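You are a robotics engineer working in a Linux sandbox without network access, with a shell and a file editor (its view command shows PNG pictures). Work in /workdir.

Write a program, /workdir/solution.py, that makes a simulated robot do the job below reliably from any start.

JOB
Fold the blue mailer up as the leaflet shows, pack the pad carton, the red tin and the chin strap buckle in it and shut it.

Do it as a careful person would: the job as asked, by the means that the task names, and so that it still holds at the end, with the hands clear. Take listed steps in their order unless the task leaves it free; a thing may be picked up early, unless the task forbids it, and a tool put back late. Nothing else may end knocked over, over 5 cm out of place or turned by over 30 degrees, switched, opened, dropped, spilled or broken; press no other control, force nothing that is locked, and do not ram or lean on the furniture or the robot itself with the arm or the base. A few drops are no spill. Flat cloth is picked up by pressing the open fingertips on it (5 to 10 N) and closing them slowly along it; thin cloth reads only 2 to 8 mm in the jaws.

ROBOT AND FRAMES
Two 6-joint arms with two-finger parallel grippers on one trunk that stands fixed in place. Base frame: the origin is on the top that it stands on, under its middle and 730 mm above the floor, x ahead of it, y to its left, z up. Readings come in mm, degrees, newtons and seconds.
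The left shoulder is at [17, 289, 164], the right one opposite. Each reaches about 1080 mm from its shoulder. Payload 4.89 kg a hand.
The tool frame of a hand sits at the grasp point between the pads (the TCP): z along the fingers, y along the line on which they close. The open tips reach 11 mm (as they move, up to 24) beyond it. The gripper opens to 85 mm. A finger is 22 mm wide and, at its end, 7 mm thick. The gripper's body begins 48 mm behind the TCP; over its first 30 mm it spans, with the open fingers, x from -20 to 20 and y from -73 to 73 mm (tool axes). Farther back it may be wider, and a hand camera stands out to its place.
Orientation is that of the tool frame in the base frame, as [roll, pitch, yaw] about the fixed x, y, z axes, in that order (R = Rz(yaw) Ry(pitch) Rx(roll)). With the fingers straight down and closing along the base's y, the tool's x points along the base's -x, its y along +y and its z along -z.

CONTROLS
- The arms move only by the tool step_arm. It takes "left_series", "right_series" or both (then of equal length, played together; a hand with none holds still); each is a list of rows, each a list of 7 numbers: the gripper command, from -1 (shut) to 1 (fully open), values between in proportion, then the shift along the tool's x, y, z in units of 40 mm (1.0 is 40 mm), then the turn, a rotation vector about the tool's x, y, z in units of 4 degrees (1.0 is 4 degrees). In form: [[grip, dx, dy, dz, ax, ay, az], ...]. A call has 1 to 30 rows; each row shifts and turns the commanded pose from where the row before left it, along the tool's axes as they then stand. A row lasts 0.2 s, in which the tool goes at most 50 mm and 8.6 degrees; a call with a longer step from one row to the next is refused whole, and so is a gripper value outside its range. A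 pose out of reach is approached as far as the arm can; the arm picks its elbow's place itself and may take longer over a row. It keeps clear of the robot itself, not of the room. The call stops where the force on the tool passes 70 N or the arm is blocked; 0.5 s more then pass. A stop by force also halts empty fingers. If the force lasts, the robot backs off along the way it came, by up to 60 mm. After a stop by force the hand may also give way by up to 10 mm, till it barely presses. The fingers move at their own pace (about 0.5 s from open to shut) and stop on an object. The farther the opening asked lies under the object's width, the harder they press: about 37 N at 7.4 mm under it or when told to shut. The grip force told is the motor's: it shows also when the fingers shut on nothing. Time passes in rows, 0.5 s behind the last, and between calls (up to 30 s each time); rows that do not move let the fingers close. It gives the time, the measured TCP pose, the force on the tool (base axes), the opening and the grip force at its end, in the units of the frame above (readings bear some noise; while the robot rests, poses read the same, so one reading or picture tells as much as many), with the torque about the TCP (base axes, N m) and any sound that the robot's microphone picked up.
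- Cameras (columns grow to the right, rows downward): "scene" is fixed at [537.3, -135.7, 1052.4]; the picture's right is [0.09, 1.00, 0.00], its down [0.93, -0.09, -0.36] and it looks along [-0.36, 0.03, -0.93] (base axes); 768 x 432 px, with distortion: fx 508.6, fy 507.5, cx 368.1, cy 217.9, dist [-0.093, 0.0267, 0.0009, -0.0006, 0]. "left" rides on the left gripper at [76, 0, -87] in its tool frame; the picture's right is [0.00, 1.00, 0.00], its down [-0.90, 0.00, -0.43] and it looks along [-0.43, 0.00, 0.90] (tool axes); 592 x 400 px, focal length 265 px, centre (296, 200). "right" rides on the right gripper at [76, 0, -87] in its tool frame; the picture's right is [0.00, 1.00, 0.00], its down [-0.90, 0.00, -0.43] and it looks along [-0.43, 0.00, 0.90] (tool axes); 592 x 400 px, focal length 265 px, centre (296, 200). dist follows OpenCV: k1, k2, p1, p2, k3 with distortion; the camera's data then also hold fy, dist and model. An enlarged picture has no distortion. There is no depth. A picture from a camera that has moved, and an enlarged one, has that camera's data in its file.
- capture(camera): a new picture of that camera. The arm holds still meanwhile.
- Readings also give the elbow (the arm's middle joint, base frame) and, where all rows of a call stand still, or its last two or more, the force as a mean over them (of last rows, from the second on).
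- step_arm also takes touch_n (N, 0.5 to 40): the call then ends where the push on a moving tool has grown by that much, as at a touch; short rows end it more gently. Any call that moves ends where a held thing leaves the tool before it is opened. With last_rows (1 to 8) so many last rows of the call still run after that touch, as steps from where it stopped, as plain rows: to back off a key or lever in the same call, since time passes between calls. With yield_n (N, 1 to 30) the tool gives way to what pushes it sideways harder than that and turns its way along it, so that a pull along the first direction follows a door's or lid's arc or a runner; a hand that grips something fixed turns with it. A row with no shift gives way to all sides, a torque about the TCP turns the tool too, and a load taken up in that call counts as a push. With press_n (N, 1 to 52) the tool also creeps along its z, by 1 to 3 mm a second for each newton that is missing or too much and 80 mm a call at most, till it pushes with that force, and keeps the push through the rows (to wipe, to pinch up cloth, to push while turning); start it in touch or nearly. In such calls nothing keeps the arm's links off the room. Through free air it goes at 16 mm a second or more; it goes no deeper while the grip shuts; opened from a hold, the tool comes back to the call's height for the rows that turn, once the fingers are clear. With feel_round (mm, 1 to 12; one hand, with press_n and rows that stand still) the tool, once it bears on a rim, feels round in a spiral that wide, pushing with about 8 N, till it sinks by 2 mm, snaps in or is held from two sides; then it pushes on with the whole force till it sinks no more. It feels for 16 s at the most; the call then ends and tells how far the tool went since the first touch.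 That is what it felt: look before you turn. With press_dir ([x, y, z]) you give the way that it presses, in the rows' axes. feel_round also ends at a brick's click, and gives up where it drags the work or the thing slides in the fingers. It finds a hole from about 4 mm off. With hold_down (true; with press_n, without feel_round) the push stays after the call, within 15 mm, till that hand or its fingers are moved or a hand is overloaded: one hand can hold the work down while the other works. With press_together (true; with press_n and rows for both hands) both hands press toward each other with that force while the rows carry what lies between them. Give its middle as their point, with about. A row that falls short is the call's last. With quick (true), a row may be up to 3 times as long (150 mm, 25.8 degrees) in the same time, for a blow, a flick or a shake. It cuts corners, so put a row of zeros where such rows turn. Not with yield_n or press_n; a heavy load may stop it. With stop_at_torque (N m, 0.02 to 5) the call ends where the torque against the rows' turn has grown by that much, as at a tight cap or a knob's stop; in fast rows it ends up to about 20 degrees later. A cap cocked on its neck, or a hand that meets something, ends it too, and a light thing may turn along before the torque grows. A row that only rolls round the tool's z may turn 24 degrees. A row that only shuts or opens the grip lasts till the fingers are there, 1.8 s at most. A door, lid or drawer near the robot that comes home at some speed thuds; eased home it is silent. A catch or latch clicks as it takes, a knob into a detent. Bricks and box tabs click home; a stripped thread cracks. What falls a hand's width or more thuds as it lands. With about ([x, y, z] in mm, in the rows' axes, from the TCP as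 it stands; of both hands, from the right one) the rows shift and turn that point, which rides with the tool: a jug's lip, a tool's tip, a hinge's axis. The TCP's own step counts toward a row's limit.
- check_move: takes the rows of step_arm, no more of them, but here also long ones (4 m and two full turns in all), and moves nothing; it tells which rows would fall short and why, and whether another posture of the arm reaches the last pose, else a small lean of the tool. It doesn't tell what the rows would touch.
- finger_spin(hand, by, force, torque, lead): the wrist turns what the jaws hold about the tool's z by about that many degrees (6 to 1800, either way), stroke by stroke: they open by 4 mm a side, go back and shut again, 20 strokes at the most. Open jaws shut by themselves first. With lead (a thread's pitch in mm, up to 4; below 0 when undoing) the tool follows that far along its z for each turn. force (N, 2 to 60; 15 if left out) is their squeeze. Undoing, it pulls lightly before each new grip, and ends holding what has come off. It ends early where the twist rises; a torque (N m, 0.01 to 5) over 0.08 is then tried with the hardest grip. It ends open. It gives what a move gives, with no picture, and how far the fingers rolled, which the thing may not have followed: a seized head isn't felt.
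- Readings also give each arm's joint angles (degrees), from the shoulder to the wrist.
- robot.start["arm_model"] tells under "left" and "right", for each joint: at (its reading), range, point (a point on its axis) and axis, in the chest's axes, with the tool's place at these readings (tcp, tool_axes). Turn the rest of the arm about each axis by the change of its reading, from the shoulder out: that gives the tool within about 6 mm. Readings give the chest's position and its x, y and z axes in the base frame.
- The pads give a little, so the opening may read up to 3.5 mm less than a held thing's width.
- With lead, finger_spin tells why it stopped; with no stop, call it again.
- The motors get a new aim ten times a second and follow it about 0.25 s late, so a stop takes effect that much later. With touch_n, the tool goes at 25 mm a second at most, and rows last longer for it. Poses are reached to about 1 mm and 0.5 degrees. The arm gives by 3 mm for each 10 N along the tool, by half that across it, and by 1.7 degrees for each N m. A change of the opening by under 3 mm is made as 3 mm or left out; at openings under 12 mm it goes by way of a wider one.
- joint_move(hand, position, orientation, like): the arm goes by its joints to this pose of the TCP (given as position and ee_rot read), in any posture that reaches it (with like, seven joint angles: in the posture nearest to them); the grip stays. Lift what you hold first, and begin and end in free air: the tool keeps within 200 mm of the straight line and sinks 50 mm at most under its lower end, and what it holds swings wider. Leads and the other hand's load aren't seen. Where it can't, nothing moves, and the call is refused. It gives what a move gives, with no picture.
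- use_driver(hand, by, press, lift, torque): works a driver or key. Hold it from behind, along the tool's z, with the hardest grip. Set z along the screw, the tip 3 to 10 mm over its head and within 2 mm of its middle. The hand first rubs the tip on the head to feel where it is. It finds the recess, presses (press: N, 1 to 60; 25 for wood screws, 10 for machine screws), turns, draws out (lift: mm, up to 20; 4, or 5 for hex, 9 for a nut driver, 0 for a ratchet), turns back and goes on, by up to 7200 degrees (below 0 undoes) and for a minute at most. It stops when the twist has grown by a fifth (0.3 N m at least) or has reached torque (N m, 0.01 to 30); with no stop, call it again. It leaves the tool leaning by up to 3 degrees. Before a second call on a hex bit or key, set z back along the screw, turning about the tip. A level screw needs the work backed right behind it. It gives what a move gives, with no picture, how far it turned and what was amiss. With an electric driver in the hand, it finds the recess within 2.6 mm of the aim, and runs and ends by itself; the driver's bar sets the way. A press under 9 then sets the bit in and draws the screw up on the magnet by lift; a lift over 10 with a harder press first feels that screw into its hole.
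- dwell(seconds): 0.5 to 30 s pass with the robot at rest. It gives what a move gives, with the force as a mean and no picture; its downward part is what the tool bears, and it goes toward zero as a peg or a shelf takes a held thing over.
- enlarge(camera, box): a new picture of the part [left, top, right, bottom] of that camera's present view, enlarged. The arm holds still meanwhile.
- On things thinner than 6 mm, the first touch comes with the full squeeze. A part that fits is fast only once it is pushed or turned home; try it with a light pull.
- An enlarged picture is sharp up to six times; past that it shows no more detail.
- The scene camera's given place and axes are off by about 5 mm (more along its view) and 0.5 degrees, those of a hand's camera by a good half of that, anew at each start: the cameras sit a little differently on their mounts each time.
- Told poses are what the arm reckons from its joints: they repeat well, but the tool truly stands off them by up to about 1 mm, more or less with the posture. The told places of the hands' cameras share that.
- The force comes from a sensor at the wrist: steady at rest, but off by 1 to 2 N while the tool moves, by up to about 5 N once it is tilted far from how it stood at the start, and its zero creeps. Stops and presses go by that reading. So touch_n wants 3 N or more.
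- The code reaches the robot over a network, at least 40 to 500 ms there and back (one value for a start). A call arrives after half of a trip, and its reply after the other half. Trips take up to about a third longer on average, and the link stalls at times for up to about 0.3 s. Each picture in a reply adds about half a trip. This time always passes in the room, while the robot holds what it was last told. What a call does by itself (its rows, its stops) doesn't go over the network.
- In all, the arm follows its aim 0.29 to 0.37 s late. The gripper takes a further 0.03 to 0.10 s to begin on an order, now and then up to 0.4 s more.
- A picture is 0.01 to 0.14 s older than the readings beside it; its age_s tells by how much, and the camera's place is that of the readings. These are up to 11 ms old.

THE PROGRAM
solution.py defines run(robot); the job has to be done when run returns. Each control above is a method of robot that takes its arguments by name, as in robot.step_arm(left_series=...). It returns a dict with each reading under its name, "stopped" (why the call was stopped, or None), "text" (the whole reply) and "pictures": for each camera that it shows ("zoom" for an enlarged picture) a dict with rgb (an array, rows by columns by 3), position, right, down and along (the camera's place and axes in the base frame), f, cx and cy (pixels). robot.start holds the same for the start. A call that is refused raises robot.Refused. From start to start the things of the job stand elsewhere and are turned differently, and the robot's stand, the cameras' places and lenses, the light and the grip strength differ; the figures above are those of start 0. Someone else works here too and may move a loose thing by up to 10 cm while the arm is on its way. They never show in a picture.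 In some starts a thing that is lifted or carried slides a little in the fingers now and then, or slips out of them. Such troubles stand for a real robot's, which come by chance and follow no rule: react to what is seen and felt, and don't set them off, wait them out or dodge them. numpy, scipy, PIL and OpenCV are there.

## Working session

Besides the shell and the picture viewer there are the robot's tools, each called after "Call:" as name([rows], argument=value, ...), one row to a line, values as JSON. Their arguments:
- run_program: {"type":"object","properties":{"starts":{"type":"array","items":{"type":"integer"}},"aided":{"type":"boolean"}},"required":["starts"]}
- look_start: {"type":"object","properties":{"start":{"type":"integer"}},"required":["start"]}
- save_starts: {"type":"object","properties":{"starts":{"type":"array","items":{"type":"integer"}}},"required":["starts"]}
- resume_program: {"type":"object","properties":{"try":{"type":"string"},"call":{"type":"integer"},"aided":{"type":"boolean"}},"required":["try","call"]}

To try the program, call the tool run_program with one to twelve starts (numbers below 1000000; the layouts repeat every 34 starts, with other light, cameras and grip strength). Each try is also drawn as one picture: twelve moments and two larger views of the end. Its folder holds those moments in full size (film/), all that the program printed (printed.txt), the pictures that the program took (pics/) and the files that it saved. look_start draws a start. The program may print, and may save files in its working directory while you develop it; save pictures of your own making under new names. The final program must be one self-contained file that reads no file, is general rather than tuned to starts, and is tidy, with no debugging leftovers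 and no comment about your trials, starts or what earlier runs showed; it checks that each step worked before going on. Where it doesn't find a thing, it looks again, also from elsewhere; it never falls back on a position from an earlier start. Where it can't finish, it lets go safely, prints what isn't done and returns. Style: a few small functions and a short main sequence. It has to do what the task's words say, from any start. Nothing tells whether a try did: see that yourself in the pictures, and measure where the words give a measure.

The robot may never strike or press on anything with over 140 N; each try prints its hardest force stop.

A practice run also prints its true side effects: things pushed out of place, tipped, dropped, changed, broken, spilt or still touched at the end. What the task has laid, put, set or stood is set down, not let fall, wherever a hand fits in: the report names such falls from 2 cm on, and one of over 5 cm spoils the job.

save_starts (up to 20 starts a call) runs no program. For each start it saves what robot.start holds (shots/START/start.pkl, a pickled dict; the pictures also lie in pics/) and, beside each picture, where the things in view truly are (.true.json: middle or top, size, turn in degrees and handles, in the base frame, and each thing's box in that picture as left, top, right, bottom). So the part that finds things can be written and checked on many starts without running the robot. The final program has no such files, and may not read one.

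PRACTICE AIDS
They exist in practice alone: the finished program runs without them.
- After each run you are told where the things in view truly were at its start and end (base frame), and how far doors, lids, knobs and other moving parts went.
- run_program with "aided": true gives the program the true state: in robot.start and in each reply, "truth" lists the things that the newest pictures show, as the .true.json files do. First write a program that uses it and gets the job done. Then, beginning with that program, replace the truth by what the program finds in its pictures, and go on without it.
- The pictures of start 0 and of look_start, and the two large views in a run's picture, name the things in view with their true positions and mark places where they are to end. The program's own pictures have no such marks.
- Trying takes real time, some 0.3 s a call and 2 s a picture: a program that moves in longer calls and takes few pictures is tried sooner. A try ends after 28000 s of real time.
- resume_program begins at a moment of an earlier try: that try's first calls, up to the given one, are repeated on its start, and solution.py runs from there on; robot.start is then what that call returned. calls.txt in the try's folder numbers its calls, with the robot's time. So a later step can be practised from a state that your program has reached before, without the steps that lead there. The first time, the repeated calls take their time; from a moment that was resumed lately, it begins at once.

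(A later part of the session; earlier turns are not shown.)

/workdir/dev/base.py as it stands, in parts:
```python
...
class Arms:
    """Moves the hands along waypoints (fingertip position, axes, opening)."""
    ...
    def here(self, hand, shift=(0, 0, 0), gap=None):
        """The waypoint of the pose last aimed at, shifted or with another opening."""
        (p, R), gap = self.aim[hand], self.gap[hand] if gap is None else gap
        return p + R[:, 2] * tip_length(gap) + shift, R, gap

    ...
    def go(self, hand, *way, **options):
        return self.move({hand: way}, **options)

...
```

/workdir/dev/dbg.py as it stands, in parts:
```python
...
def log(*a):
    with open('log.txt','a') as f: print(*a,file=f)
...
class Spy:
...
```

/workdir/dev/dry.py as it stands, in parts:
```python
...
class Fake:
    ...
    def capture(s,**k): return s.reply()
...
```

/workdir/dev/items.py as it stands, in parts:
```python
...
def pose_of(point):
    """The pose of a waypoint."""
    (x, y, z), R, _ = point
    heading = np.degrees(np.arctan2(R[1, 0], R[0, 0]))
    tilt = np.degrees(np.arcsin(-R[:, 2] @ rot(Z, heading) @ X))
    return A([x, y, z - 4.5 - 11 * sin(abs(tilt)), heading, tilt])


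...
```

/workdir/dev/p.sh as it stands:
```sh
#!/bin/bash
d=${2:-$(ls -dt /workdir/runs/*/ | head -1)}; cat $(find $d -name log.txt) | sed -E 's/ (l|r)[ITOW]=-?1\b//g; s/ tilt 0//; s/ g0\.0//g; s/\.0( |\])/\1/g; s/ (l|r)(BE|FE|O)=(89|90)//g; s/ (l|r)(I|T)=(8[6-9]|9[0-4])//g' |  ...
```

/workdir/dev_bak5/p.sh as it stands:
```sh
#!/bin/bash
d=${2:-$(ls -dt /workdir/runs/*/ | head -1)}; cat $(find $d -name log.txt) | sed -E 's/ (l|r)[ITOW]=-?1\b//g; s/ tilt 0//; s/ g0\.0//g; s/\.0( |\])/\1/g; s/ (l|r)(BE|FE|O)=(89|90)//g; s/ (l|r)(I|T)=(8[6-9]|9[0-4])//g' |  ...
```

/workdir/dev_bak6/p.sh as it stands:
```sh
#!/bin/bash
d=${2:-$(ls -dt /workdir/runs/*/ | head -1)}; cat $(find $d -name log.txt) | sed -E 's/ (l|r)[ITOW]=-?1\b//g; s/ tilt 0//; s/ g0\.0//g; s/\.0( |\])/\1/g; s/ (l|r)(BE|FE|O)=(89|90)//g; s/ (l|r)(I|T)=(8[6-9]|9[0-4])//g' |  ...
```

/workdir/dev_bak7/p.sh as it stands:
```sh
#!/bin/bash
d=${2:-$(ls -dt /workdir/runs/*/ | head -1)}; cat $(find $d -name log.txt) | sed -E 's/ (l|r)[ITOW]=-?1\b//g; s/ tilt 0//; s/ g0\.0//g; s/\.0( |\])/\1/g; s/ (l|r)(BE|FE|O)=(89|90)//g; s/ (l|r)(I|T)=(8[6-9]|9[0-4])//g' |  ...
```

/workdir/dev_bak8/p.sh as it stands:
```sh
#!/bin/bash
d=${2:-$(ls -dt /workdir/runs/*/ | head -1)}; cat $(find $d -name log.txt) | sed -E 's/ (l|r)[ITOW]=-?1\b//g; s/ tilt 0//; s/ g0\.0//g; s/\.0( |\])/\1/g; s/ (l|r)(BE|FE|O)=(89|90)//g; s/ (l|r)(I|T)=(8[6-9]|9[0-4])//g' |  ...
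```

```bash
cd /workdir && cat dev/main.py dev/lid.py && dev/p.sh 260 runs/068_start303 | tail -70
```

```text
def find_things(arms, box, items):
    for again in range(3):
        views = survey(arms, again)
        find_blank(box, views)
        agrees = fit(box, views, list(arms.mount.values()))
        log('survey',agrees.mean(),len(agrees),box.c,box.yaw,*arms.mount.values())
        if agrees.sum() > max(.45 * len(agrees), 100):
            box.place(box.c, wrap(box.yaw, 90))
            box.edge = find_edge(views)
            return [search(arms, box, item, views) for item in items]
        for mount in arms.mount.values():
            mount[:] = 0
    raise Failed('the mailer is nowhere to be seen')


def fold(arms, box, action, side, angles):
    """Makes a fold, again if need be, till pictures show the creases at these angles."""
    for _ in range(4):
        attempt(arms, action, box, side)
        if persist(arms, folded, box, box.hand(side), angles):
            return
    raise Failed('the fold does not show')


def run(robot):
    robot=Spy(robot)
    arms, box = Arms(robot), Box()
    items = [Item('pad carton', 80, 48, (80, 48, 17), 'white', 'orange', (22, 0, 49)),
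             Item('red tin', 44, 44, (44, 44, 17), 'red', 'red', (-25, 25, -52)),
             Item('chin strap buckle', 67, 37, (62, 30, 13), 'black', 'orange', (-11, -8, -11))]
    steps = [('finding the things', find_things, items),
             ('clearing the way', clear_way, items),
             ('raising the front wall', fold, raise_front, -1, {'front': 84, **pair('front ear', -9)}),
             ('raising the back wall', fold, raise_back, 1, {'back': 89, **pair('back ear', -19)}),
             *[('turning ears in', fold, fold_ears, side, {'front': 76, 'back': 79, **parts(EARS, side, 84)}) for side in (1, -1)],
             ('rolling the right wall in', fold, fold_side, 1, {'front': 88, 'back': 88, **parts(EARS + ROLL, 1, 90)}),
             ('rolling the left wall in', fold, fold_side, -1, {'front': 90, 'back': 90, 'lid': -1, **parts(EARS + ROLL, -1, 90)}),
             *[(f'packing the {item.name}', pack, item, items[i + 1:]) for i, item in enumerate(items)],
             ('folding a wing', fold, fold_wing, -1, {('wing', -1): 91}),
             ('folding the tuck', fold, fold_tuck, 1, {'tuck': 67}),
             ('folding a wing', fold, fold_wing, 1, {('wing', 1): 91}),
             ('shutting the lid', fold, shut_lid, 1, {'front': 90, 'lid': 90, 'tuck': 90, **pair('wing', 90)}),
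             ('pressing the lid home', press_lid, 1)]
    for i, (name, step, *arguments) in enumerate(steps):
        try:
            log('==',name)
            step(arms, box, *arguments)
        except (Failed, robot.Refused) as error:
            recover(arms, box)
            print(f'Stopped: {error}. Not done:', ', '.join(name for name, *_ in steps[i:]))
            return
    for hand in HANDS:
        stand_off(arms, hand)
    print('The mailer is folded, packed and shut.')
    log('real',time.time()-robot.t0,arms.now['t'])


def lid_point(lid, tuck=0, reach=0, off=0):
    """A point of the tuck, by the lid's angle from upright, the tuck's own and the way along and off it."""
    way = lambda angle: Z * cos(angle) - Y * sin(angle)
    return A([0, 58.3, 63.8]) + 110.8 * way(lid) + reach * way(lid + tuck) + off * way(lid + tuck - 90)


def present(arms, box, side):
    """One hand turns a side of the box to the other hand and holds the box there."""
    hand = box.hand(side)
    stand_off(arms, hand)
    turn_box(arms, box, other(hand), box.stand(lid=True), -58 if side > 0 else -128)
    arms.press(other(hand), -Z, 8, *[arms.here(other(hand))] * 5, hold_down=True)
    look(arms, box, hand)


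def fold_tuck(arms, box, side):
    """Takes the tuck by its end and turns it over."""
    hand = box.hand(side)
    def at(angle, gap=0):
        return box.at(lid_point(-2, angle, 21) + side * 52 * X, rot(X, angle - 2) @ tool(-side * X * cos(18) - Z * sin(18), Z), gap)
    present(arms, box, side)
    travel(arms, hand, drawn_back(at(0, 30), 70), 240)
    arms.go(hand, at(0, 30), mm=20)
    arms.go(hand, at(0), at(0)); show(arms,box,'tuck gripped',hand[0])
    arms.go(hand, *[at(a) for a in range(10, 121, 10)], deg=5); show(arms,box,'tuck top',hand[0])
    arms.wait(3)
    arms.go(hand, *[at(a) for a in range(110, 69, -10)], deg=5)
    arms.go(hand, *[at(70, 25)] * 3, drawn_back(at(70, 25), 110), mm=20)


def fold_wing(arms, box, side):
    """Sweeps a wing round with one finger and squeezes it against the lid, which the other backs."""
    hand, R = box.hand(side), tool(-side * X * cos(30) - Z * sin(30), Z)
    def at(out, ahead, gap=50):
        """The waypoint by the leading finger's pad, measured from the wing's crease."""
        return box.at(A([side * (82.4 + out), 60.5 - ahead + gap / 2, 120]) - 11 * R[:, 0], R, gap)
    arc = lambda a: at(40 * cos(a) + 1.5 * sin(a), 40 * sin(a) - 7.5 * (a < 90) - 1.5 * cos(a))
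    present(arms, box, side)
    travel(arms, hand, at(36, -22), HIGH)
    arms.go(hand, *[arc(a) for a in (0, 15, 30, 45, 60, 70, 85, 95, 110, 125)], at(-42, 33, 38), mm=6); show(arms,box,'wing',hand[0])
    arms.go(hand, *[at(-42, 19, 20.5)] * 3)
    arms.wait(4); show(arms,box,'wing top',hand[0])
    arms.go(hand, at(-42, 33, 38), at(-42, 33, 38), arc(125), arc(110), at(15, 40), above(at(20, 40), 200), mm=12)


def shut_lid(arms, box, side):
    """One finger pushes the lid down while the other leads the tuck in behind the front wall."""
    hand, R = box.hand(side), tool(-Z, side * X)
    def at(lid, tuck, behind, clear=0):
        rear, front = lid_point(lid, 0, -behind, 1.5), lid_point(lid, tuck, 28, 1.5)
        return box.at((rear + front) / 2 + side * 15 * X, tool(np.cross(X, front - rear), side * X), np.linalg.norm(front - rear) + clear)
    top = lambda lid: box.at(lid_point(lid, 0, -20, 1.5) + side * 15 * X - 25 * Y, R, 50)
    for wing in (-1, 1):
        if box.seen['wing', wing] < 86:
            fold_wing(arms, box, wing)
    stand_off(arms, hand)
    if abs(box.yaw + 76) > 5:
        turn_box(arms, box, other(hand), box.stand(lid=True), -76)
    look(arms, box, other(hand))
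    hold(arms, other(hand), box.at([-side * 98, -15, 70], lean(-side * X, 18, -side * X)), 35); show(arms,box,'ridge held')
    look(arms, box, hand)
    if min(box.seen['wing', wing] for wing in (-1, 1)) < 86:
        raise Failed('a wing stands out')
    travel(arms, hand, drawn_back(at(-2, 67, 12, 14), 25), 240)
    arms.go(hand, drawn_back(at(-2, 67, 12, 14), 3), mm=6); show(arms,box,'over',hand[0])
    way = ((5, 70, 12), (15, 72, 14), (30, 80, 18), (42, 92, 22), (52, 106, 26), (58, 114, 28), (64, 112, 26), (69, 107, 23), (73, 101, 20))
    box.angles = {**box.angles, 'lid': 13}
    if arms.go(hand, *[at(*p) for p in way], top(73), top(80), top(87), mm=5, deg=4, touch_n=14):
        raise Failed('the lid meets something')
    show(arms,box,'down',hand[0])
    press_lid(arms, box, side)


def press_lid(arms, box, side):
    """Presses on the lid's front edge and feels that it has come down between the side walls."""
    hand = box.hand(side)
    travel(arms, hand, box.at([side * 15, -42, 76], tool(-Z, side * X)), 110)
    for newtons in (6, 12):
        arms.press(hand, -Z, newtons, *[arms.here(hand)] * 10); show(arms,box,'pressed',hand[0])
    if arms.tip(hand)[2] > 65:
        raise Failed('the lid stands proud')
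    leave(arms, hand, 15 * Z, 70 * Z)
#338 LOOK r t=805 mv 0.2 0.89/152 err [0.1 -0.1] -0.3 | M[330 -58 2] -71 B=89 lid=-1
  find pad carton 0.79 [326 -80] 17.5
   in box at [ 19.4 -10.9] 88.84412213019289
== packing the red tin
hold red tin [247 260   0  20  15] 44 None
  find red tin 0.79 [247 260] 0
#364 gripped 26.6 t=868 l[-327.9 23.7 8.4] F[0.1 0.7 -0.9] g43.9 | M[330 -58 2] -71
  MOVED 365 red tin [247.0, 260.0, 14] -152 -> [260.0, 111.0, 129] 2 0
  MOVED 366 red tin [260.0, 111.0, 129] 2 -> [346.0, -26.0, 41] 26 0
  MOVED 367 red tin [346.0, -26.0, 41] 26 -> [346.0, -26.0, 29] 26 0
   set [345.9 -26.3  23.2] 43.9
  MOVED 369 red tin [346.0, -26.0, 28] 26 -> [346.0, -26.0, 12] 28 0
#376 LOOK l t=893 mv 1.1 0.88/118 err [0.6 0.1] -0.3 | M[330 -59 2] -71 B=89 lid=-1
  find red tin 0.68 [349.  -26.4] 0
   in box at [-24.9  27.8] 71.27076834770219
== packing the chin strap buckle
hold chin strap buckle [165.  258.    0.  278.5  15. ] 37 None
  find chin strap buckle 0.72 [165. 258.] 98.5
#383 gripped 26.2 t=907 l[-352.6 -55.6 7.2] F[-0.4 0.3 -0.4] g37.2 | M[330 -59 2] -71
  MOVED 384 chin strap buckle [164.0, 260.0, 12] -81 -> [320.0, -51.0, 40] -161 0
  MOVED 385 chin strap buckle [320.0, -51.0, 40] -161 -> [321.0, -50.0, 29] -161 0
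   set [319.8 -50.8  23.8] 37.2
#391 LOOK l t=922 mv 0.3 0.92/116 err [0.4 0] -0.3 | M[330 -59 2] -71 B=89 lid=-1
  find chin strap buckle 0.5 [319.3 -52.1] 22.0
   in box at [-10.1  -8.3] 93.25850543879324
== folding a wing
#396 gripped t=934 r[27.9 -57.4 34.2] F[0.9 -0.7 -0.7] g2.9 | M[329 -59 2] -71 B=89 F=89
  MOVED 397 blue mailer [329.0, -59.0, 2] -71 -> [309.0, -49.0, 2] -128 0
  MOVED 397 pad carton [324.0, -84.0, 12] 19 -> [286.0, -58.0, 12] -38 0
  MOVED 397 red tin [346.0, -26.0, 12] 28 -> [346.0, -43.0, 12] -27 0
  MOVED 397 chin strap buckle [321.0, -50.0, 28] -161 -> [312.0, -36.0, 28] 144 0
#400 LOOK l t=942 mv 0.8 0.66/118 err [1 -0] 0.4 | M[309 -50 2] -128 B=89 F=89
#403 wing t=955 l[-46.5 47.8 109.8] F[-3.5 0.3 0.1] g38.7 | M[309 -51 2] -129 F=89 lW=144 lid=-1
#405 wing top t=961 l[-46.7 52.6 109.2] F[-2.8 -0.3 0.7] g21.6 | M[309 -51 2] -128 F=89 lW=155 lid=-2
#413 CHECK l t=980 mv 1 0.90/118 err [1 0.2] 0.3 w=93:1.00:0.00 | M[309 -51 2] -128 B=89 lW=91 lid=-1
== folding the tuck
#417 gripped t=990 l[-12.6 -57 35.3] F[-1.6 0.9 1.3] g2.9 | M[309 -51 2] -128 B=89 F=89 lW=91
  MOVED 418 pad carton [287.0, -60.0, 12] -37 -> [312.0, -75.0, 12] 33 0
  MOVED 418 red tin [347.0, -44.0, 13] -25 -> [318.0, -13.0, 12] 44 0
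  MOVED 418 chin strap buckle [313.0, -37.0, 29] 145 -> [299.0, -42.0, 29] -146 0
#421 LOOK r t=998 mv 1.7 0.74/106 err [0.5 0.3] -0 | M[311 -51 2] -58 B=90 F=89 lW=91
#425 tuck gripped t=1007 r[51.1 63 195.2] F[2.6 -2.2 -4.2] g2.9 | M[311 -51 2] -58 B=89 F=89 lid=-3 tuck flap=1
INJECT 426 fold_tuck 3 M[312 -50 2] -58 F=89 tuck flap=120
PRINT Interrupted: injected
#434 CHECK r t=1031 mv 0.8 0.88/153 err [0.1 0.4] -0.1 tuck=63:0.95:0.02 | M[312 -51 2] -58 B=89 lW=91 lid=2 tuck flap=62
== folding a wing
#439 gripped t=1043 l[-11.4 -56.9 34.7] F[0.3 0.8 0.7] g2.9 | M[312 -50 2] -58 B=89 F=89 lW=91
#443 LOOK r t=1048 mv 0.9 0.68/180 err [0.8 0.4] 0 | M[310 -50 2] -58 B=89 F=89 tuck flap=62
#446 wing t=1060 r[46.9 46.3 109.8] F[3 -2.4 -4.3] g38 | M[310 -49 2] -58 F=89 rW=144 tuck flap=62
#448 wing top t=1066 r[46.9 51.7 109.7] F[2.1 -2.6 -4.2] g20.3 | M[310 -49 2] -58 F=89 lid=-2 rW=156 tuck flap=62
#456 CHECK r t=1085 mv 0.2 0.95/148 err [0.7 0.5] 0.1 w=92:0.92:0.00 | M[310 -50 2] -58 B=89 lW=91 lid=-1 rW=91 tuck flap=62
== shutting the lid
#461 gripped t=1096 l[-12.1 -56.5 35.4] F[0.3 1.7 0.8] g2.9 | M[311 -49 2] -58 B=90 F=89 lW=91
  MOVED 462 pad carton [311.0, -73.0, 12] 33 -> [303.0, -72.0, 12] 15 0
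  MOVED 462 red tin [317.0, -11.0, 12] 45 -> [327.0, -15.0, 12] 27 0
#466 LOOK l t=1106 mv 0.8 0.91/148 err [0.1 -0.5] 0.1 | M[310 -49 2] -76 B=90 lW=91 lid=-1 rW=91 tuck flap=62
#469 ridge held t=1115 l[-96.7 -14.8 63.5] F[-5.6 -1 34.8] r[291.6 49.4 250.7] F[-0.3 -1.1 1.1] | M[310 -49 2] -76 B=90 F=89 lW=91 lid=-1 rW=91 tuck flap=62
#471 LOOK r t=1117 mv 0.4 0.88/180 err [0.3 0.7] 0.1 | M[310 -50 2] -76 B=90 F=89 lW=91 lid=-1 rW=91 tuck flap=62
#474 over t=1125 r[15.2 52.4 177.2] F[2.2 -1.5 0.8] g50.4 | M[310 -50 2] -76 B=90 F=89 lW=91 lid=-1 rW=91 tuck flap=62
#476 down t=1137 r[16 -57 69.7] F[0.3 -0.3 3.3] g49.9 | M[310 -50 2] -76 F=88 lW=91 lid=86 tuck flap=93
#479 pressed t=1142 r[15 -41.4 69.8] F[0.4 -0.9 2.9] | M[310 -50 2] -76 F=89 lW=91 lid=87 rW=91 tuck flap=93
#480 pressed t=1145 r[15.3 -41.1 61.4] F[1.9 -3.4 12.1] | M[310 -50 2] -76 F=89 lW=91 lid=92 rW=91 tuck flap=88
#488 CHECK r t=1160 mv 0.9 0.92/130 err [0.6 0.1] 0.3 front=90:1.00:0.00 lid=90:1.00:0.00 tuck=90:1.00:0.00 w=90:1.00:0.00 w=90:1.00:0.01 | M[310 -50 2] -76 B=91 lid=91 rW=91
== pressing the lid home
#491 pressed t=1170 r[15.2 -41.9 69.3] F[0.3 -0.8 1.6] | M[310 -50 2] -76 B=91 F=89 lid=91 rW=91 tuck flap=88
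#492 pressed t=1172 r[15.1 -41.7 61.6] F[1.1 -2.9 10.6] | M[311 -50 2] -76 B=91 F=89 lid=92 rW=91 tuck flap=88
PRINT The mailer is folded, packed and shut.
real 1096.7769787311554 1178.9
068_start303
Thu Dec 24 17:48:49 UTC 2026
```

```bash
cd /workdir && cat dev/fold.py
```

```text
class Box:
    """The mailer's frame: x along the front wall, y towards the lid."""

    def __init__(self):
        self.angles, self.edge = {}, None
        self.place((0, 0), 0)

    def place(self, centre, yaw):
        self.c, self.yaw, self.R = A([centre[0], centre[1], 0.]), yaw, rot(Z, yaw)

    def at(self, tip, R, gap=0):
        return self.c + self.R @ A(tip, float), self.R @ R, gap

    def stand(self, lid=False):
        """The folding place, where the flat lid overhangs the table, or the place for work on the lid."""
        return A([self.edge - 90, -50] if lid else [self.edge - 77, -60])

    def hand(self, side):
        return HANDS[int(side * self.R[1, 0] < 0)]

    def side(self, hand):
        return 1 if hand == self.hand(1) else -1


def wall(end, angle):
    """Foot, direction upwards and inner normal of the front (-1) or back (1) wall."""
    return A([0, end * 56.5, 1.5]), end * Y * cos(angle) + Z * sin(angle), Z * cos(angle) - end * Y * sin(angle)


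def against(point, push, R):
    """The place of shut fingertips that push on a point of a panel."""
    return point - push * (np.abs(push @ R[:, :2]) @ [11, 7.5]), R


def above(point, height):
    return A([point[0][0], point[0][1], height]), *point[1:]


def drawn_back(point, mm):
    return point[0] - point[1][:, 2] * mm, *point[1:]


def leave(arms, hand, *shifts):
    """Takes a pressing hand off its work, into free air."""
    arms.go(hand, *[arms.here(hand, shift) for shift in shifts], mm=20)
    arms.sync(hand)
    arms.pressed.discard(hand)


def let_go(arms, hand, gap=25):
    """Opens the fingers and draws back: by the way that the hand came, if it has taken the front wall."""
    arms.sync(hand)
    arms.pressed.discard(hand)
    arms.laden.discard(hand)
    shifts = [[0, 0, 0]] * 3 + arms.gripping.pop(hand, [[0, 0, -70]])
    arms.go(hand, *[arms.here(hand, arms.aim[hand][1] @ shift, gap) for shift in shifts], mm=20)


def release(arms, hand):
    if hand in arms.gripping:
        let_go(arms, hand)
    if hand in arms.pressed:
        leave(arms, hand, 30 * Z)


def risen(arms, hand):
    """The waypoint straight above a hand, clear of the lid, with the hand upright."""
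    tip, R, gap = above(arms.here(hand), HIGH)
    return tip, join(split(hand, tip, R) * Z), gap


def rise(arms, hand):
    release(arms, hand)
    if arms.here(hand)[0][2] < HIGH - 5:
        arms.go(hand, risen(arms, hand))


def stand_off(arms, hand):
    place = A([460, 300, HIGH] if hand == 'left' else [430, -320, HIGH])
    if np.linalg.norm(arms.here(hand)[0] - place) > 5:
        rise(arms, hand)
        arms.go(hand, (place, DOWN, 0))


def withdraw(arms, box, hand):
    """Sets down what a hand carries, lets go and rises: sideways from under the lid, by the gate where it is tight."""
    arms.sync(hand)
    if hand in arms.laden and arms.opening(hand) > 25:
        arms.go(hand, above(arms.here(hand), 3), mm=5, touch_n=5)
    tip, R, _ = arms.here(hand)
    if R[2, 2] > 0 and tip[2] < 80:
        arms.go(hand, arms.here(hand, box.R @ X * (260 - (tip - box.c) @ box.R @ X)))
    elif tip[2] < HIGH - 5:
        let_go(arms, hand, min(arms.opening(hand) + 15, 85))
        if box.edge and elbow_room(hand, risen(arms, hand), box.edge) < 0:
            go_home(arms, box, hand, pose_of(arms.here(hand)))
    rise(arms, hand)


def recover(arms, box):
    """After a mishap: draws both hands back, the one that holds the box down last."""
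    for hand in sorted(HANDS, key=lambda hand: hand in arms.pressed):
        for _ in range(3):
            try:
                withdraw(arms, box, hand)
                break
            except Failed as error:
                print(f'Drawing the {hand} hand back: {error}')


def attempt(arms, action, box, *arguments):
    """Gives what an action gives, or None, with the hands drawn back, if it is interrupted."""
    try:
        return action(arms, box, *arguments)
    except Failed as error:
        print(f'Interrupted: {error}')
        recover(arms, box)


def persist(arms, action, *arguments):
    """Gives what an action gives, at the second go if the first is interrupted."""
    result = attempt(arms, lambda *given: [action(*given)], *arguments)
    return result[0] if result else action(arms, *arguments)


def travel(arms, hand, goal, height):
    """Up, across and down to 15 mm short of the goal, the rest slowly."""
    release(arms, hand)
    here = arms.here(hand)
    arms.go(hand, above(here, max(height, here[0][2])), above(goal, max(height, goal[0][2])), above(goal, goal[0][2] + 15))
    arms.sync(hand)
    arms.go(hand, goal, mm=6)


def hold(arms, hand, point, newtons, height=None):
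    """Keeps the box down with shut fingertips on a point."""
    travel(arms, hand, point, height or max(100, arms.here(hand)[0][2]))
    arms.press(hand, -Z, newtons, *[arms.here(hand)] * 5, hold_down=True)


def front_grip(box, side, slant):
    """The place and axes of a grip on the front wall, slanting to one side but keeping off a folded wing."""
    foot, up, _ = wall(-1, np.clip(box.angles['front'], 86, 89))
    aside = 12 if ('wing', side) in box.angles else 28
    return foot + side * aside * X + (34 if slant else 30) * up, tool(-up - side * X * slant, side * X)


def take_front(arms, box, side, slant=.45):
    hand, (tip, R) = box.hand(side), front_grip(box, side, slant)
    shifts = A([[0, -30, 48], [0, -5, 42], [0, 0, 0]] if ('wing', side) in box.angles else [-55 * R[:, 2], [0, 0, 0]])
    travel(arms, hand, box.at(tip + shifts[0], R, 38), max(100, arms.here(hand)[0][2]))
    arms.go(hand, *[box.at(tip + shift, R, 38) for shift in shifts[1:]], mm=20)
    arms.gripping[hand] = list(shifts[::-1] @ R)
    arms.go(hand, *[box.at(tip, R)] * 3)
    show(arms,box,'gripped',hand[0])
    if not 1.2 < arms.opening(hand) < 6:
        raise Failed('the front wall is not in the fingers')


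def turn_box(arms, box, hand, place, yaw, slant=.45):
    """Takes the box by its front wall, slides it to a place and turns it there."""
    side, way = box.side(hand), []
    take_front(arms, box, side, slant)
    for angle in np.linspace(box.yaw, yaw, 2 + int(abs(yaw - box.yaw) / 15)):
        box.place(place, angle)
        way.append(box.at(*front_grip(box, side, slant)))
    arms.go(hand, *way, mm=22, deg=5.5)


def settle(arms, box):
    """Brings the box to the folding place unless it stands there."""
    for _ in range(4):
        if np.linalg.norm(box.c[:2] - box.stand() - [4, 0]) < 12 and abs(box.yaw + 72) < 6:
            return
        stand_off(arms, 'left')
        turn_box(arms, box, 'right', box.stand(), -72, 0)
        look(arms, box, 'right')
    raise Failed('the mailer is not at the folding place')


def pry(arms, box, hand, u):
    """Lifts the flat front wall by a fingertip pushed against its cut edge."""
    travel(arms, hand, box.at([u, -138, 3.5], tool(-Z, Y)), 100)
    arms.go(hand, arms.here(hand, -7 * Z), mm=.7, touch_n=4)
    arms.go(hand, arms.here(hand, .4 * Z), arms.here(hand, box.R @ [0, 4, .4]), mm=4)
    arms.press(hand, box.R @ Y, 14, *[arms.here(hand)] * 7)
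    up = lambda angle: box.R @ wall(-1, angle)[1]
    for a in range(0, 75, 15):
        arms.press(hand, -up(a + 5), 14, *[arms.here(hand, 62.5 * (up(b) - up(a))) for b in range(a + 3, a + 16, 3)])
    show(arms,box,'pry',hand[0])
    if arms.tip(hand)[2] < 25:
        raise Failed('the front wall has slipped off the finger')
    box.angles = {'front': 45}
    leave(arms, hand, box.R @ [0, -20, 8], box.R @ [0, -55, -5])


def sweep(box, hinge, flat, up, reach, R):
    """The fingertips' waypoint on a panel's outer face, by its angle and a distance from it."""
    def at(angle, off=0):
        out, push = flat * cos(angle) + up * sin(angle), up * cos(angle) - flat * sin(angle)
        return box.at(*against(hinge + reach * out - (1.5 + off) * push, push, R(angle)))
    return at


def overfold(arms, hand, at, first, top, last, seconds=5):
    """Folds a panel well past its place, so that it springs back to it."""
    arms.go(hand, *[at(a) for a in np.linspace(first, top, int((top - first) / 8))], mm=15)
    arms.wait(seconds)
    arms.go(hand, *[at(a) for a in np.linspace(top, last, int((top - last) / 10))], mm=15)


def raise_front(arms, box, side):
    hand = box.hand(side)
    def pin(u, v, tilt):
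        points = [box.at([-side * u, v, 8], lean(ahead * Y - side * X, tilt, -side * X)) for ahead in (.35, -.2, -.8)]
        return roomiest(other(hand), box, points, 15)
    stand_off(arms, hand)
    hold(arms, other(hand), pin(35, 15, 18), 48, 150)
    look(arms, box, hand)
    if 'front' not in box.angles:
        pry(arms, box, hand, side * 27)
    hold(arms, other(hand), pin(65, 38, 15), 35, 30)
    R = tool(-wall(-1, 55)[1], Y)
    arms.go(hand, *[box.at([side * 40, -135, z], R) for z in (arms.here(hand)[0][2], 20)])
    overfold(arms, hand, sweep(box, A([side * 40, -56.5, 1.5]), -Y, Z, 48, lambda angle: R), 40, 155, 65)
    arms.go(hand, box.at([side * 40, -115, 60], R))


def raise_back(arms, box, side):
    """Reaches under the lid where it overhangs the table and swings the back wall up."""
    settle(arms, box)
    hand = box.hand(side)
    def at(angle, u, off=0):
        foot, up, inward = wall(1, angle)
        R = tool(-wall(1, min(angle - 47, 50))[1] - .55 * X, X)
        return box.at(*against(foot + u * X + np.interp(angle, [0, 50], [62, 45]) * up - (1.5 + off) * inward, inward, R))
    on_floor, on_flap = box.at([-50, -22, 8], lean(-X, 15, -X)), box.at([-190, 0, 8], lean(1.5 * Y - X, 20, -X))
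    travel(arms, hand, box.at([220, 120, 130], tool(-Z, X)), HIGH)
    hold(arms, other(hand), on_flap if 'back' in box.angles else on_floor, 35)
    arms.go(hand, box.at([260, 170, -20], tool(-wall(1, -10)[1] - .55 * X, X)), at(0, 200, 45), at(0, 40, 45), at(0, 40, 15))
    arms.go(hand, *[at(a, 40 - a / 2.5) for a in range(0, 91, 15)], mm=10)
    box.angles = {**box.angles, 'back': 55}
    arms.wait(2)
    arms.go(hand, *[at(a, 5) for a in (70, 50, 30)], at(30, -40), mm=12); state(arms,box,hand,'B')
    hold(arms, other(hand), on_flap, 45)
    overfold(arms, hand, lambda a: at(a, -40), 45, 162, 65, 16)
    arms.go(hand, at(65, -40, 40), at(90, 220, 70))


def fold_ears(arms, box, side):
    settle(arms, box)
    hand = box.hand(side)
    stand_off(arms, hand)
    hold(arms, other(hand), box.at([-side * 45, -8, 8], lean(-side * X, 15, -side * X)), 46)
    look(arms, box, hand)
    for end, room in ((-1, 26), (1, 22)):
        foot, up, inward = wall(end, 85)
        def R(angle):
            out = side * X if end < 0 else rot(-side * Z, np.clip(angle, 0, 90)) @ X * side
            return tool(-Z - side * X * .18 - out * (0 if end < 0 else np.interp(angle, [15, 80], [.45, .2])), out)
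        at = sweep(box, foot + side * 90 * X + 36 * up, side * X, inward, 38, R)
        travel(arms, hand, drawn_back(at(-15, room), 60), 100)
        arms.go(hand, at(-15, room))
        overfold(arms, hand, at, -15, 152, 70)
        arms.go(hand, drawn_back(at(70), 60))


def tilt_side(arms, box, side):
    """Tips the box over by its front wall, so that the table creases an outer side wall."""
    hand, hinge, (point, R) = box.hand(-side), A([side * 93.3, 0, 1.5]), front_grip(box, -side, .45)
    def at(angle):
        turn = rot(Y, side * angle)
        return box.at(hinge + turn @ (point - hinge) + [-side * angle, 0, min(angle / 3, 3)], turn @ R)
    arms.go(hand, *[at(a) for a in np.linspace(5, 62, 12)], mm=15, deg=5)
    arms.wait(3)
    arms.go(hand, *[at(a) for a in (55, 45, 35, 25, 15)], mm=15, deg=5)
    arms.go(hand, *[at(a) for a in (9, 5, 2, 0)], mm=15, deg=5, touch_n=20); show(arms,box,'tilted back',hand[0])
    box.angles = {**box.angles, ('outer', side): 29}


def nudge_back(arms, box, side):
    """Pushes the back wall upright by a wing, so that the side wall passes its ear."""
    hand = box.hand(side)
    at = sweep(box, A([side * 128, 56.5, 1.5]), Y, Z, 128, lambda angle: tool(-Z, side * X))
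    travel(arms, hand, at(90, 69), 230)
    arms.go(hand, at(90), at(90), mm=12); state(arms,box,hand,'B','lid','rW')
    arms.go(hand, at(90, 30), above(at(90, 30), 230))


def raise_side(arms, box, side):
    """Stands the side flap up and creases it along the top of the wall."""
    hand = box.hand(side)
    def at(u, z, tilt=14):
        R = lean(side * X, tilt, -side * X)
        return box.at(A([side * u, 0, z]) - R[:, 0] * 11, R)
    travel(arms, hand, at(228, 35, 8), 130)
    arms.go(hand, *[at(*p) for p in ((203, 45), (182, 77), (155, 98), (123, 111), (96, 112), (97, 82), (78, 79), (62, 75), (55, 69))], mm=12)
    arms.go(hand, at(100, 100, 8), at(180, 100, 0))


def roll_side(arms, box, side):
    """Rolls the inner wall over the ears with one finger while the other backs the outer wall."""
    hand = box.hand(side)
    def at(u, z, tilt=0, gap=45):
        R = lean(side * X, tilt, -Y)
        return box.at(A([side * u, 0, z]) - R[:, 1] * np.sign(R[0, 1]) * side * gap / 2, R, gap)
    arms.go(hand, at(230, 80))
    arms.go(hand, at(192, 72, 12), at(150, 58, 22), at(125, 55, 22), at(97, 55, 22), mm=12)
    arms.go(hand, at(96, 52), at(96, 28), mm=4, deg=3)
    arms.go(hand, *[at(95.5, z, 0, gap) for z, gap in ((28, 35), (19, 30), (12, 25), (14, 17), (16, 10)) for _ in range(2)])
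    for z in (16, 20, 24):
        arms.go(hand, at(95.5, z, 0, 0)); show(arms,box,'pinched',hand[0])
        if arms.opening(hand) < 12:
            break
    arms.press(hand, -Z, 42, *[arms.here(hand)] * 8); show(arms,box,'rolled',hand[0])
    let_go(arms, hand)
    arms.go(hand, above(arms.here(hand), 90))


def press_ridge(arms, box, side, v, newtons):
    hand, at = box.hand(side), lambda z: box.at([side * 89, v, z], tool(-Z, -Y))
    arms.go(hand, at(90), at(90))
    arms.go(hand, at(72), mm=6)
    arms.press(hand, -Z, newtons, *[arms.here(hand)] * 10); show(arms,box,'ridge',hand[0])
    leave(arms, hand, 30 * Z)


def fold_side(arms, box, side):
    """Rolls a side wall in and presses on it till both of its tabs have clicked."""
    settle(arms, box)
    hand, clicks, flat = box.hand(side), arms.clicks, ('outer', side) not in box.angles
    stand_off(arms, hand)
    take_front(arms, box, -side)
    if flat:
        tilt_side(arms, box, side)
    arms.press(other(hand), -Z, 15, *[arms.here(other(hand))] * 5, hold_down=True)
    view = look(arms, box, hand)
    log('  outer seen',box.seen['outer',side],stands(box, view, ('outer', side)))
    if flat and not (box.seen['outer', side] > 22 and stands(box, view, ('outer', side))):
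        del box.angles['outer', side]
        raise Failed('the side wall has not creased')
    if box.angles['back'] < 85:
        nudge_back(arms, box, side)
        look(arms, box, hand)
    raise_side(arms, box, side)
    box.angles = {**box.angles, **parts(ROLL, side, 48)}
    roll_side(arms, box, side)
    for v, newtons in ((0, 18), (-22, 28), (15, 28)):
        press_ridge(arms, box, side, v, newtons)
        if arms.clicks >= clicks + 2:
            break
```

```bash
cd /workdir && dev/p.sh 260 runs/068_start303 | grep -n -B22 -A22 "Interrupted: .*70\|Interrupted: .*force" | cut -c1-330 | head -90; cat dev/e18.py
```

```text
76-#257 LOOK l t=626 mv 2.6 0.83/243 err [0.5 -0.6] 0.4 | M[330 -59 2] -72 B=88 F=88 lFE=84
77-  outer seen 28.664768547701293 True
78-  STOP 265 stopped in row 6 (left hand): the held thing left the tool; the commanded pose is now the measured one
79-#267 pinched t=654 l[-91.7 -0.2 19.1] F[11.4 -0.9 3.1] g9.1 | M[330 -58 2] -71 F=88 lI=108 lT=72
80-  HEARD 268 click, click
81-#268 rolled t=657 l[-91.8 0.3 15] F[2.7 -3.7 37.3] g9.6 | M[330 -58 2] -71 F=88 lI=95 lT=85
82-#273 ridge t=666 l[-90.3 1.4 65.6] F[-0.7 1.4 17.9] | M[330 -58 2] -71 F=88
83-#281 CHECK l t=681 mv 2.1 0.89/116 err [-0.3 -0.5] -0.2 front=90:1.00:0.00 back=90:0.98:0.00 fe=90:1.00:0.00 be=90:1.00:0.00 o=90:0.89:0.00 r=90:1.00:0.00 i=90:1.00:0.00 | M[330 -58 2] -71 B=89 lid=-1
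84-== packing the pad carton
85-hold pad carton [ 281. -492.    0.  133.  -35.] 48 [ 325. -300.    0.  133.  -35.]
86-  find pad carton 0.77 [ 279 -492] 131.5
87-  MOVED 289 pad carton [280.0, -492.0, 9] -48 -> [282.0, -495.0, 14] -48 0
88-#289 gripped 26.5 t=701 r[394.6 -186.9 11.9] F[1.6 -1.3 -2.3] g47.3 | M[330 -58 2] -71 lid=-1
89-  MOVED 290 pad carton [282.0, -495.0, 14] -48 -> [328.0, -303.0, 37] -46 0
90-  MOVED 291 pad carton [328.0, -303.0, 37] -46 -> [328.0, -303.0, 27] -46 0
91-  MOVED 292 pad carton [328.0, -303.0, 27] -46 -> [328.0, -303.0, 11] -46 0
92-   set [ 325.6 -300.9    8.8] 47.3
93-  find pad carton 0.65 [ 324. -299.] 133.0
94-   in box at [225.8 -83. ] -155.8063381874
95-hold pad carton [ 324. -299.    0.  133.   15.] 48 None
96-  find pad carton 0.76 [ 329. -304.] 133.0
97-  STOP 303 stopped in row 2 (right hand): the force on the tool passed its limit at 70 N (the readings are from after the stop); the commanded pose is 
98:PRINT Interrupted: stopped in row 2 (right hand): the force on the tool passed its limit at 70 N (the readings are from after the stop); the commanded pose is now the measured one
99-#307 LOOK r t=736 mv 0.7 0.97/119 err [-0.1 -0.1] -0.3 | M[330 -58 2] -71 B=89 lid=-1
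100-  find pad carton 0.75 [ 331 -302] 133.0
101-   in box at [231.4 -77. ] -155.6726226047477
102-hold pad carton [ 331. -302.    0.  133.   15.] 48 None
103-  find pad carton 0.75 [ 329 -303] 133.0
104-#332 gripped 26.9 t=794 r[232.1 -79.9 8.5] F[0.3 -0.2 1.6] g47.3 | M[330 -58 2] -71 B=89 F=89 lid=-1
105-  MOVED 333 pad carton [327.0, -302.0, 14] -47 -> [324.0, -83.0, 12] 19 0
106-  STOP 333 stopped in row 26 (right hand): the held thing left the tool; the commanded pose is now the measured one
107-#338 LOOK r t=805 mv 0.2 0.89/152 err [0.1 -0.1] -0.3 | M[330 -58 2] -71 B=89 lid=-1
108-  find pad carton 0.79 [326 -80] 17.5
109-   in box at [ 19.4 -10.9] 88.84412213019289
110-== packing the red tin
111-hold red tin [247 260   0  20  15] 44 None
112-  find red tin 0.79 [247 260] 0
113-#364 gripped 26.6 t=868 l[-327.9 23.7 8.4] F[0.1 0.7 -0.9] g43.9 | M[330 -58 2] -71
114-  MOVED 365 red tin [247.0, 260.0, 14] -152 -> [260.0, 111.0, 129] 2 0
115-  MOVED 366 red tin [260.0, 111.0, 129] 2 -> [346.0, -26.0, 41] 26 0
116-  MOVED 367 red tin [346.0, -26.0, 41] 26 -> [346.0, -26.0, 29] 26 0
117-   set [345.9 -26.3  23.2] 43.9
118-  MOVED 369 red tin [346.0, -26.0, 28] 26 -> [346.0, -26.0, 12] 28 0
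119-#376 LOOK l t=893 mv 1.1 0.88/118 err [0.6 0.1] -0.3 | M[330 -59 2] -71 B=89 lid=-1
120-  find red tin 0.68 [349.  -26.4] 0

import traceback
PLANS=[[('raise_back',3),('tilt_side',1)],[('overfold',5),('roll_side',2),('fold_wing',3)],[('nudge_back',1),('fold_tuck',3)],[('overfold',4),('shut_lid',2)],[('overfold',3),('raise_side',1)],[('overfold',2),('take_front',2),('follow',3)]]
_go=Arms.move; seen={}; plan=[]
def move(self,ways,*a,**k):
    r=_go(self,ways,*a,**k)
    name=[f.name for f in traceback.extract_stack() if f.name not in('move','go','press')][-1]
    seen[name]=seen.get(name,0)+1
    if (name,seen[name]) in plan:
        log('INJECT',self.robot.n,name,seen[name],self.robot.parts()); raise Failed('injected')
    return r
Arms.move=move
_run=run
def run(robot):
    t=[x for x in robot.start['truth'] if x['name']=='blue mailer'][0]['centre']
    key={(232,57):0,(258,-18):1,(280,-154):2,(287,-54):3,(198,-20):4,(228,-16):5}
    plan.extend(PLANS[key[min(key,key=lambda c:np.hypot(c[0]-t[0],c[1]-t[1]))]]); log(plan)
    _run(robot)
```

```bash
cd /workdir && ls runs/068_start303 runs/068_start303/pics | head -80; cat dev/dbg.py; grep -n "STOP 303" runs/068_start303/log.txt
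```

```text
runs/068_start303:
calls.txt
film
film.png
log.txt
pics
printed.txt
solution.py
truth.txt

runs/068_start303/pics:
000_left.json
000_left.png
000_right.json
000_right.png
000_scene.json
000_scene.png
004_left.json
004_left.png
006_left.json
006_left.png
009_left.json
009_left.png
011_left.json
011_left.png
014_right.json
014_right.png
016_right.json
016_right.png
019_right.json
019_right.png
021_right.json
021_right.png
030_left.json
030_left.png
042_left.json
042_left.png
049_left.json
049_left.png
061_left.json
061_left.png
067_left.json
067_left.png
078_left.json
078_left.png
086_right.json
086_right.png
119_right.json
119_right.png
130_right.json
130_right.png
159_right.json
159_right.png
165_right.json
165_right.png
190_right.json
190_right.png
196_left.json
196_left.png
220_left.json
220_left.png
232_right.json
232_right.png
244_right.json
244_right.png
246_right.json
246_right.png
249_right.json
249_right.png
257_right.json
257_right.png
265_right.json
265_right.png
289_right.json
289_right.png
301_left.json
301_left.png
327_left.json
327_left.png
332_right.json

# ---------------- development helpers
import time,json
np.set_printoptions(suppress=True,precision=1,linewidth=200)
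def log(*a):
    with open('log.txt','a') as f: print(*a,file=f)
def fm(v): return '['+' '.join(f'{x:.1f}' for x in v)+']'
def short(n):
    n=n[12:]
    for a,b in(('left ','l'),('right ','r'),('front ear','FE'),('back ear','BE'),('outer wall','O'),('wall top','T'),('inner wall','I'),('lid wing','W'),('front wall','F'),('back wall','B')): n=n.replace(a,b)
    return n
class Spy:
    def __init__(s,robot):
        s.r=robot; s.start=robot.start; s.Refused=robot.Refused; s.T={}; s.n=0; s.note(robot.start); s.t0=time.time()
    def note(s,r):
        s.last=r.get('truth') or []
        for t in s.last:
            o=s.T.get(t['name'])
            if o and not t['name'].startswith('blue mailer ') and np.linalg.norm(A(o['centre'])-t['centre'])>6: log('  MOVED',s.n,t['name'],o['centre'],o.get('yaw'),'->',t['centre'],t.get('yaw'),t.get('tilt'))
            s.T[t['name']]=t
    def __getattr__(s,k):
        def f(**kw):
            r=getattr(s.r,k)(**kw); s.n+=1; s.note(r)
            if k in('capture','enlarge') and s.last:
                with open('truth.txt','a') as fh: print(json.dumps([s.n,s.last]),file=fh)
            if r.get('stopped') and 'as was asked' not in r['stopped']: log('  STOP',s.n,r['stopped'][:140])
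            if r.get('heard'): log('  HEARD',s.n,r['heard'])
            for l in r['text'].split('\n'):
                if l and k!='check_move' and l.split(':')[0].strip() not in r and not l.startswith('stopped') and k not in('capture','enlarge') or 'sound' in l or 'out of reach' in l: log('  NOTE',s.n,l[:200])
            return r
        return f
    def parts(s):
        o=[];m=''
        for t in s.last:
            if t['name']=='blue mailer': m=f"M{fm(t['centre'])} {t['yaw']} tilt {t['tilt']}"
            elif t['name'].startswith('blue') and 'now' in t and abs(t['now'])>.6: o.append(f"{short(t['name'])}={t['now']:.0f}")
        return m+' '+' '.join(sorted(o))
_print=print
def print(*a,**k):
    _print(*a,**k)
    if not k: log('PRINT',*a)
def lookinfo(arms,box,hand,moved,angles=None,before=None):
    m=[t for t in arms.robot.last if t['name']=='blue mailer']; e=''
    if m: m=m[0]; e=f"err {fm(box.c[:2]-m['centre'][:2])} {wrap(2*(box.yaw-m['yaw']))/2:.1f}"
    else: e=f'{fm(box.c[:2])} {box.yaw:.1f}'
    if angles:
        seen=copy.copy(box); seen.angles=box.seen
        e+=' '+' '.join(f"{n if isinstance(n,str) else ''.join(w[0] for w in n[0].split())}={box.seen[n]:.0f}:{support(seen,before,n):.2f}:{left_behind(seen,before,n):.2f}" for n in angles if angles[n]>0)
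    log(f"#{arms.robot.n} {'CHECK' if angles else 'LOOK'} {hand[0]} t={arms.now['t']:.0f} mv {moved and round(moved,1)} {box.agrees.mean():.2f}/{len(box.agrees)} {e} |",arms.robot.parts())
def show(arms,box,tag,hs='lr'):
    log(f"#{arms.robot.n} {tag} t={arms.now['t']:.0f}",*[f"{h[0]}{fm(box.R.T@(arms.tip(h)-box.c))} F{fm(box.R.T@A(arms.now[h+'_contact_force']))} g{arms.now[h+'_finger_gap']:.1f}" for h in HANDS if h[0] in hs],'|',arms.robot.parts())
def snap(arms,box,cam='scene',P=(0,20,50),w=260):
    rb=arms.robot
    if cam=='scene':
        if not hasattr(box,'cam'): box.cam=rb.start.get('pictures',{}).get('scene') or rb.capture(camera='scene')['pictures']['scene']
        p=box.cam; d=box.c+box.R@A(P,float)-p['position']; z=d@p['along']
        u,v=p['cx']+p['f']*(d@p['right'])/z,p['cy']+p['f']*(d@p['down'])/z
        hh=w*432/768; l=int(max(0,min(768-w,u-w/2))); t=int(max(0,min(432-hh,v-hh/2)))
        rb.enlarge(camera='scene',box=[l,t,int(l+w),int(t+hh)])
    else: rb.capture(camera=cam)
    log(f'#{rb.n} snap',rb.parts())
def true_frame(arms,box):
    rb=arms.robot
    if not any(t['name']=='blue mailer' for t in rb.last): rb.capture(camera='scene')
    m=rb.T['blue mailer']; box.c=A([*m['centre'][:2],0.]); yaw=m['yaw']
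    if abs((yaw-box.yaw+180)%360-180)>90: yaw+=180
    box.place(box.c,yaw)
def angs(arms,*names):
    P={short(p['name']):p['now'] for p in arms.robot.last if 'now' in p and p['name'].startswith('blue')}
    return ' '.join(f'{k}={P[k]:.1f}' for k in names if k in P)
def resumed(robot):
    robot=Spy(robot); arms=Arms(robot); box=Box(); box.place((0,0),-72); true_frame(arms,box); box.edge=400 if box.c[0]>300 else 350
    arms.gap={h:arms.gap[h]*(arms.gap[h]>10) for h in HANDS}
    return arms,box
def state(arms,box,hand,*names):
    log(arms.robot.n,f"t={arms.now['t']:.0f}",fm(box.R.T@(arms.tip(hand)-box.c)),'F',fm(box.R.T@A(arms.now[hand+'_contact_force'])),'g',arms.opening(hand),angs(arms,*names))
97:  STOP 303 stopped in row 2 (right hand): the force on the tool passed its limit at 70 N (the readings are from after the stop); the commanded pose is 
```

```bash
cd /workdir && cat dev/b2.sh && cat > dev/e19.py <<'EOF'

def run(robot):
    robot=Spy(robot); log(robot.start['text'])
    r=robot.capture(camera='right'); log([ (t['name'],t['centre'],t.get('yaw')) for t in r['truth'] if 'carton' in t['name']])
    robot.capture(camera='scene')
    arms=Arms(robot); hand='right'; arms.gap[hand]=72
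    tip,R,_=arms.here(hand); log('tip',tip,pose_of(arms.here(hand)))
    for k in range(1):
        try: arms.go(hand,*[(tip,R,32)]*3)
        except Failed as e: log(e)
        log(arms.now['text'])
    robot.capture(camera='right')
EOF
dev/b2.sh e19
```

```text
#!/bin/bash
cd /workdir/dev; cat base.py model.py see.py items.py fold.py lid.py dbg.py main.py $1.py > /workdir/solution.py; python3 -m py_compile /workdir/solution.py
```

Call:
resume_program(try="068_start303", call=302, aided=true)

```text
start 303: the program ran to its end; ended at 730 s after 4 calls; force stops 0; side effects: spares pads is still touched; picture: runs/069_start303/film.png
truly, at the start (base frame, mm): blue mailer middle [280.0, -154.0, 2.0], turned 71.0 degrees; pad carton middle [280.0, -492.0, 9.0], turned -48.0 degrees; blue mailer inside top [276.0, -152.0, 3.0], turned 71.0 degrees; red tin middle [316.0, 119.0, 9.0], turned 178.0 degrees; chin strap buckle middle [149.0, 129.0, 8.0], turned -116.0 degrees; blue mailer right front ear middle [400.0, -74.0, 2.0], turned to -0.0 degrees (shut 90.0, open 0.0); blue mailer right inner wall middle [344.0, 30.0, 2.0], turned to 0.0 degrees (shut 90.0, open 0.0); blue mailer right wall top middle [333.0, -3.0, 2.0], turned to 0.0 degrees (shut 90.0, open 0.0); blue mailer right outer wall middle [321.0, -36.0, 2.0], turned to -0.0 degrees (shut 90.0, open 0.0); blue mailer left front ear middle [323.0, -291.0, 2.0], turned to -0.0 degrees (shut 90.0, open 0.0); blue mailer front wall middle [362.0, -183.0, 2.0], turned to 0.0 degrees (shut 90.0, open 0.0); vice screw bar middle [430.0, 378.0, 216.0], turned to -0.0 degrees (shut 0.0, open 200.0); blue mailer left inner wall middle [215.0, -337.0, 2.0], turned to 0.0 degrees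 (shut 90.0, open 0.0); blue mailer left wall top middle [227.0, -304.0, 2.0], turned to 0.0 degrees (shut 90.0, open 0.0); blue mailer left outer wall middle [238.0, -271.0, 2.0], turned to -0.0 degrees (shut 90.0, open 0.0); blue mailer right back ear middle [236.0, -16.0, 2.0], turned to 0.0 degrees (shut 90.0, open 0.0)
truly, at the end (base frame, mm): blue mailer middle [330.0, -58.0, 2.0], turned -71.0 degrees; pad carton middle [327.0, -302.0, 14.0], turned -47.0 degrees; red tin middle [245.0, 260.0, 9.0], turned -153.0 degrees; chin strap buckle middle [165.0, 260.0, 8.0], turned -81.0 degrees; vice screw bar middle [430.0, 378.0, 216.0], turned to -0.0 degrees (shut 0.0, open 200.0); blue mailer right front ear middle [328.0, -154.0, 32.0], turned to 89.5 degrees (shut 90.0, open 0.0); blue mailer front wall middle [276.0, -77.0, 33.0], turned to 89.0 degrees (shut 90.0, open 0.0); blue mailer left lid wing middle [352.0, 60.0, 120.0], turned to -0.1 degrees (shut 90.0, open 0.0); blue mailer left wall top middle [301.0, 27.0, 65.0], turned to 89.2 degrees (shut 90.0, open 0.0); blue mailer left outer wall middle [300.0, 30.0, 33.0], turned to 89.6 degrees (shut 90.0, open 0.0)
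truly, parts that move: blue mailer right front ear turns from 90 (shut) to 0 (open) degrees: -0 at the start, -26.9 to 145.8 on the way, 89.5 at the end; blue mailer right inner wall turns from 90 (shut) to 0 (open) degrees: 0 at the start, 0 to 109.1 on the way, 91.3 at the end; blue mailer right wall top turns from 90 (shut) to 0 (open) degrees: 0 at the start, 0 to 98.9 on the way, 88.1 at the end; blue mailer right outer wall turns from 90 (shut) to 0 (open) degrees: -0 at the start, -0 to 90.4 on the way, 89.6 at the end; blue mailer left front ear turns from 90 (shut) to 0 (open) degrees: -0 at the start, -26.9 to 143.9 on the way, 89.5 at the end; blue mailer front wall turns from 90 (shut) to 0 (open) degrees: 0 at the start, 0 to 146.2 on the way, 89 at the end; vice screw bar turns from 0 (shut) to 200 (open) degrees: -0 at the start, -0 to -0 on the way, -0 at the end; blue mailer left inner wall turns from 90 (shut) to 0 (open) degrees: 0 at the start, 0 to 107.8 on the way, 90.1 at the end
```

```bash
cd /workdir && cat runs/069_start303/log.txt | cut -c1-260; ls runs/069_start303/pics | tail
```

```text
t: 727.8
left_position: [461.4, 298.8, 273.7]
left_ee_rot: [179.9, 0.1, 179.9]
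left_contact_force: [0.7, -0.6, 0.1]
left_wrist_torque: [0.08, 0.1, -0.01]
left_finger_gap: 0.0
left_finger_force: 21.9
left_joint angles: [-1.8, -12.2, 0.0, 111.6, 99.4, 90.1, -2.0]
left_elbow: [-30.3, 410.1, 579.0]
right_position: [327.3, -300.9, 22.4]
right_ee_rot: [179.9, 15.1, 132.9]
right_contact_force: [-0.7, 0.1, 2.9]
right_wrist_torque: [0.06, -0.01, 0.03]
right_finger_gap: 72.0
right_finger_force: 0.1
right_joint angles: [7.6, -5.0, 0.0, 157.3, 161.3, 102.2, 53.7]
right_elbow: [22.1, -418.0, 587.0]
right joints allow a turn about the tool's z of: [120.0, -220.0]
chest position: [0.1, -0.2, 164.0]
chest axes: [[1.0, 0.0, 0.0], [0.0, 1.0, 0.0], [0.0, 0.0, 1.0]]
[('pad carton', [328.0, -303.0, 9.0], -46.0)]
tip [ 330.1 -303.9    7.1] [ 330.1 -303.9   -0.3  132.9   15.1]
t: 729.6
left_position: [461.4, 298.8, 273.7]
left_ee_rot: [179.9, 0.1, 179.9]
left_contact_force: [0.6, -1.0, -0.2]
left_mean force: [0.38, -1.0, -0.07]
left_wrist_torque: [0.14, 0.07, 0.0]
left_finger_gap: 0.0
left_finger_force: 21.9
left_joint angles: [-1.8, -12.2, 0.0, 111.6, 99.4, 90.1, -2.0]
left_elbow: [-30.3, 410.1, 579.0]
right_position: [325.7, -299.5, 29.4]
right_ee_rot: [179.9, 15.1, 132.9]
right_contact_force: [0.2, -0.1, 1.8]
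right_mean force: [0.2, -0.16, 1.72]
right_wrist_torque: [0.07, 0.08, 0.0]
right_finger_gap: 47.3
right_finger_force: 26.2
right_joint angles: [7.9, -7.4, 0.0, 156.9, 158.4, 102.3, 54.0]
right_elbow: [4.9, -420.9, 586.2]
right joints allow a turn about the tool's z of: [120.0, -230.0]
chest position: [0.1, -0.2, 164.0]
chest axes: [[1.0, 0.0, 0.0], [0.0, 1.0, 0.0], [0.0, 0.0, 1.0]]
351_right.json
351_right.png
352_scene.json
352_scene.png
354_right.json
354_right.png
```

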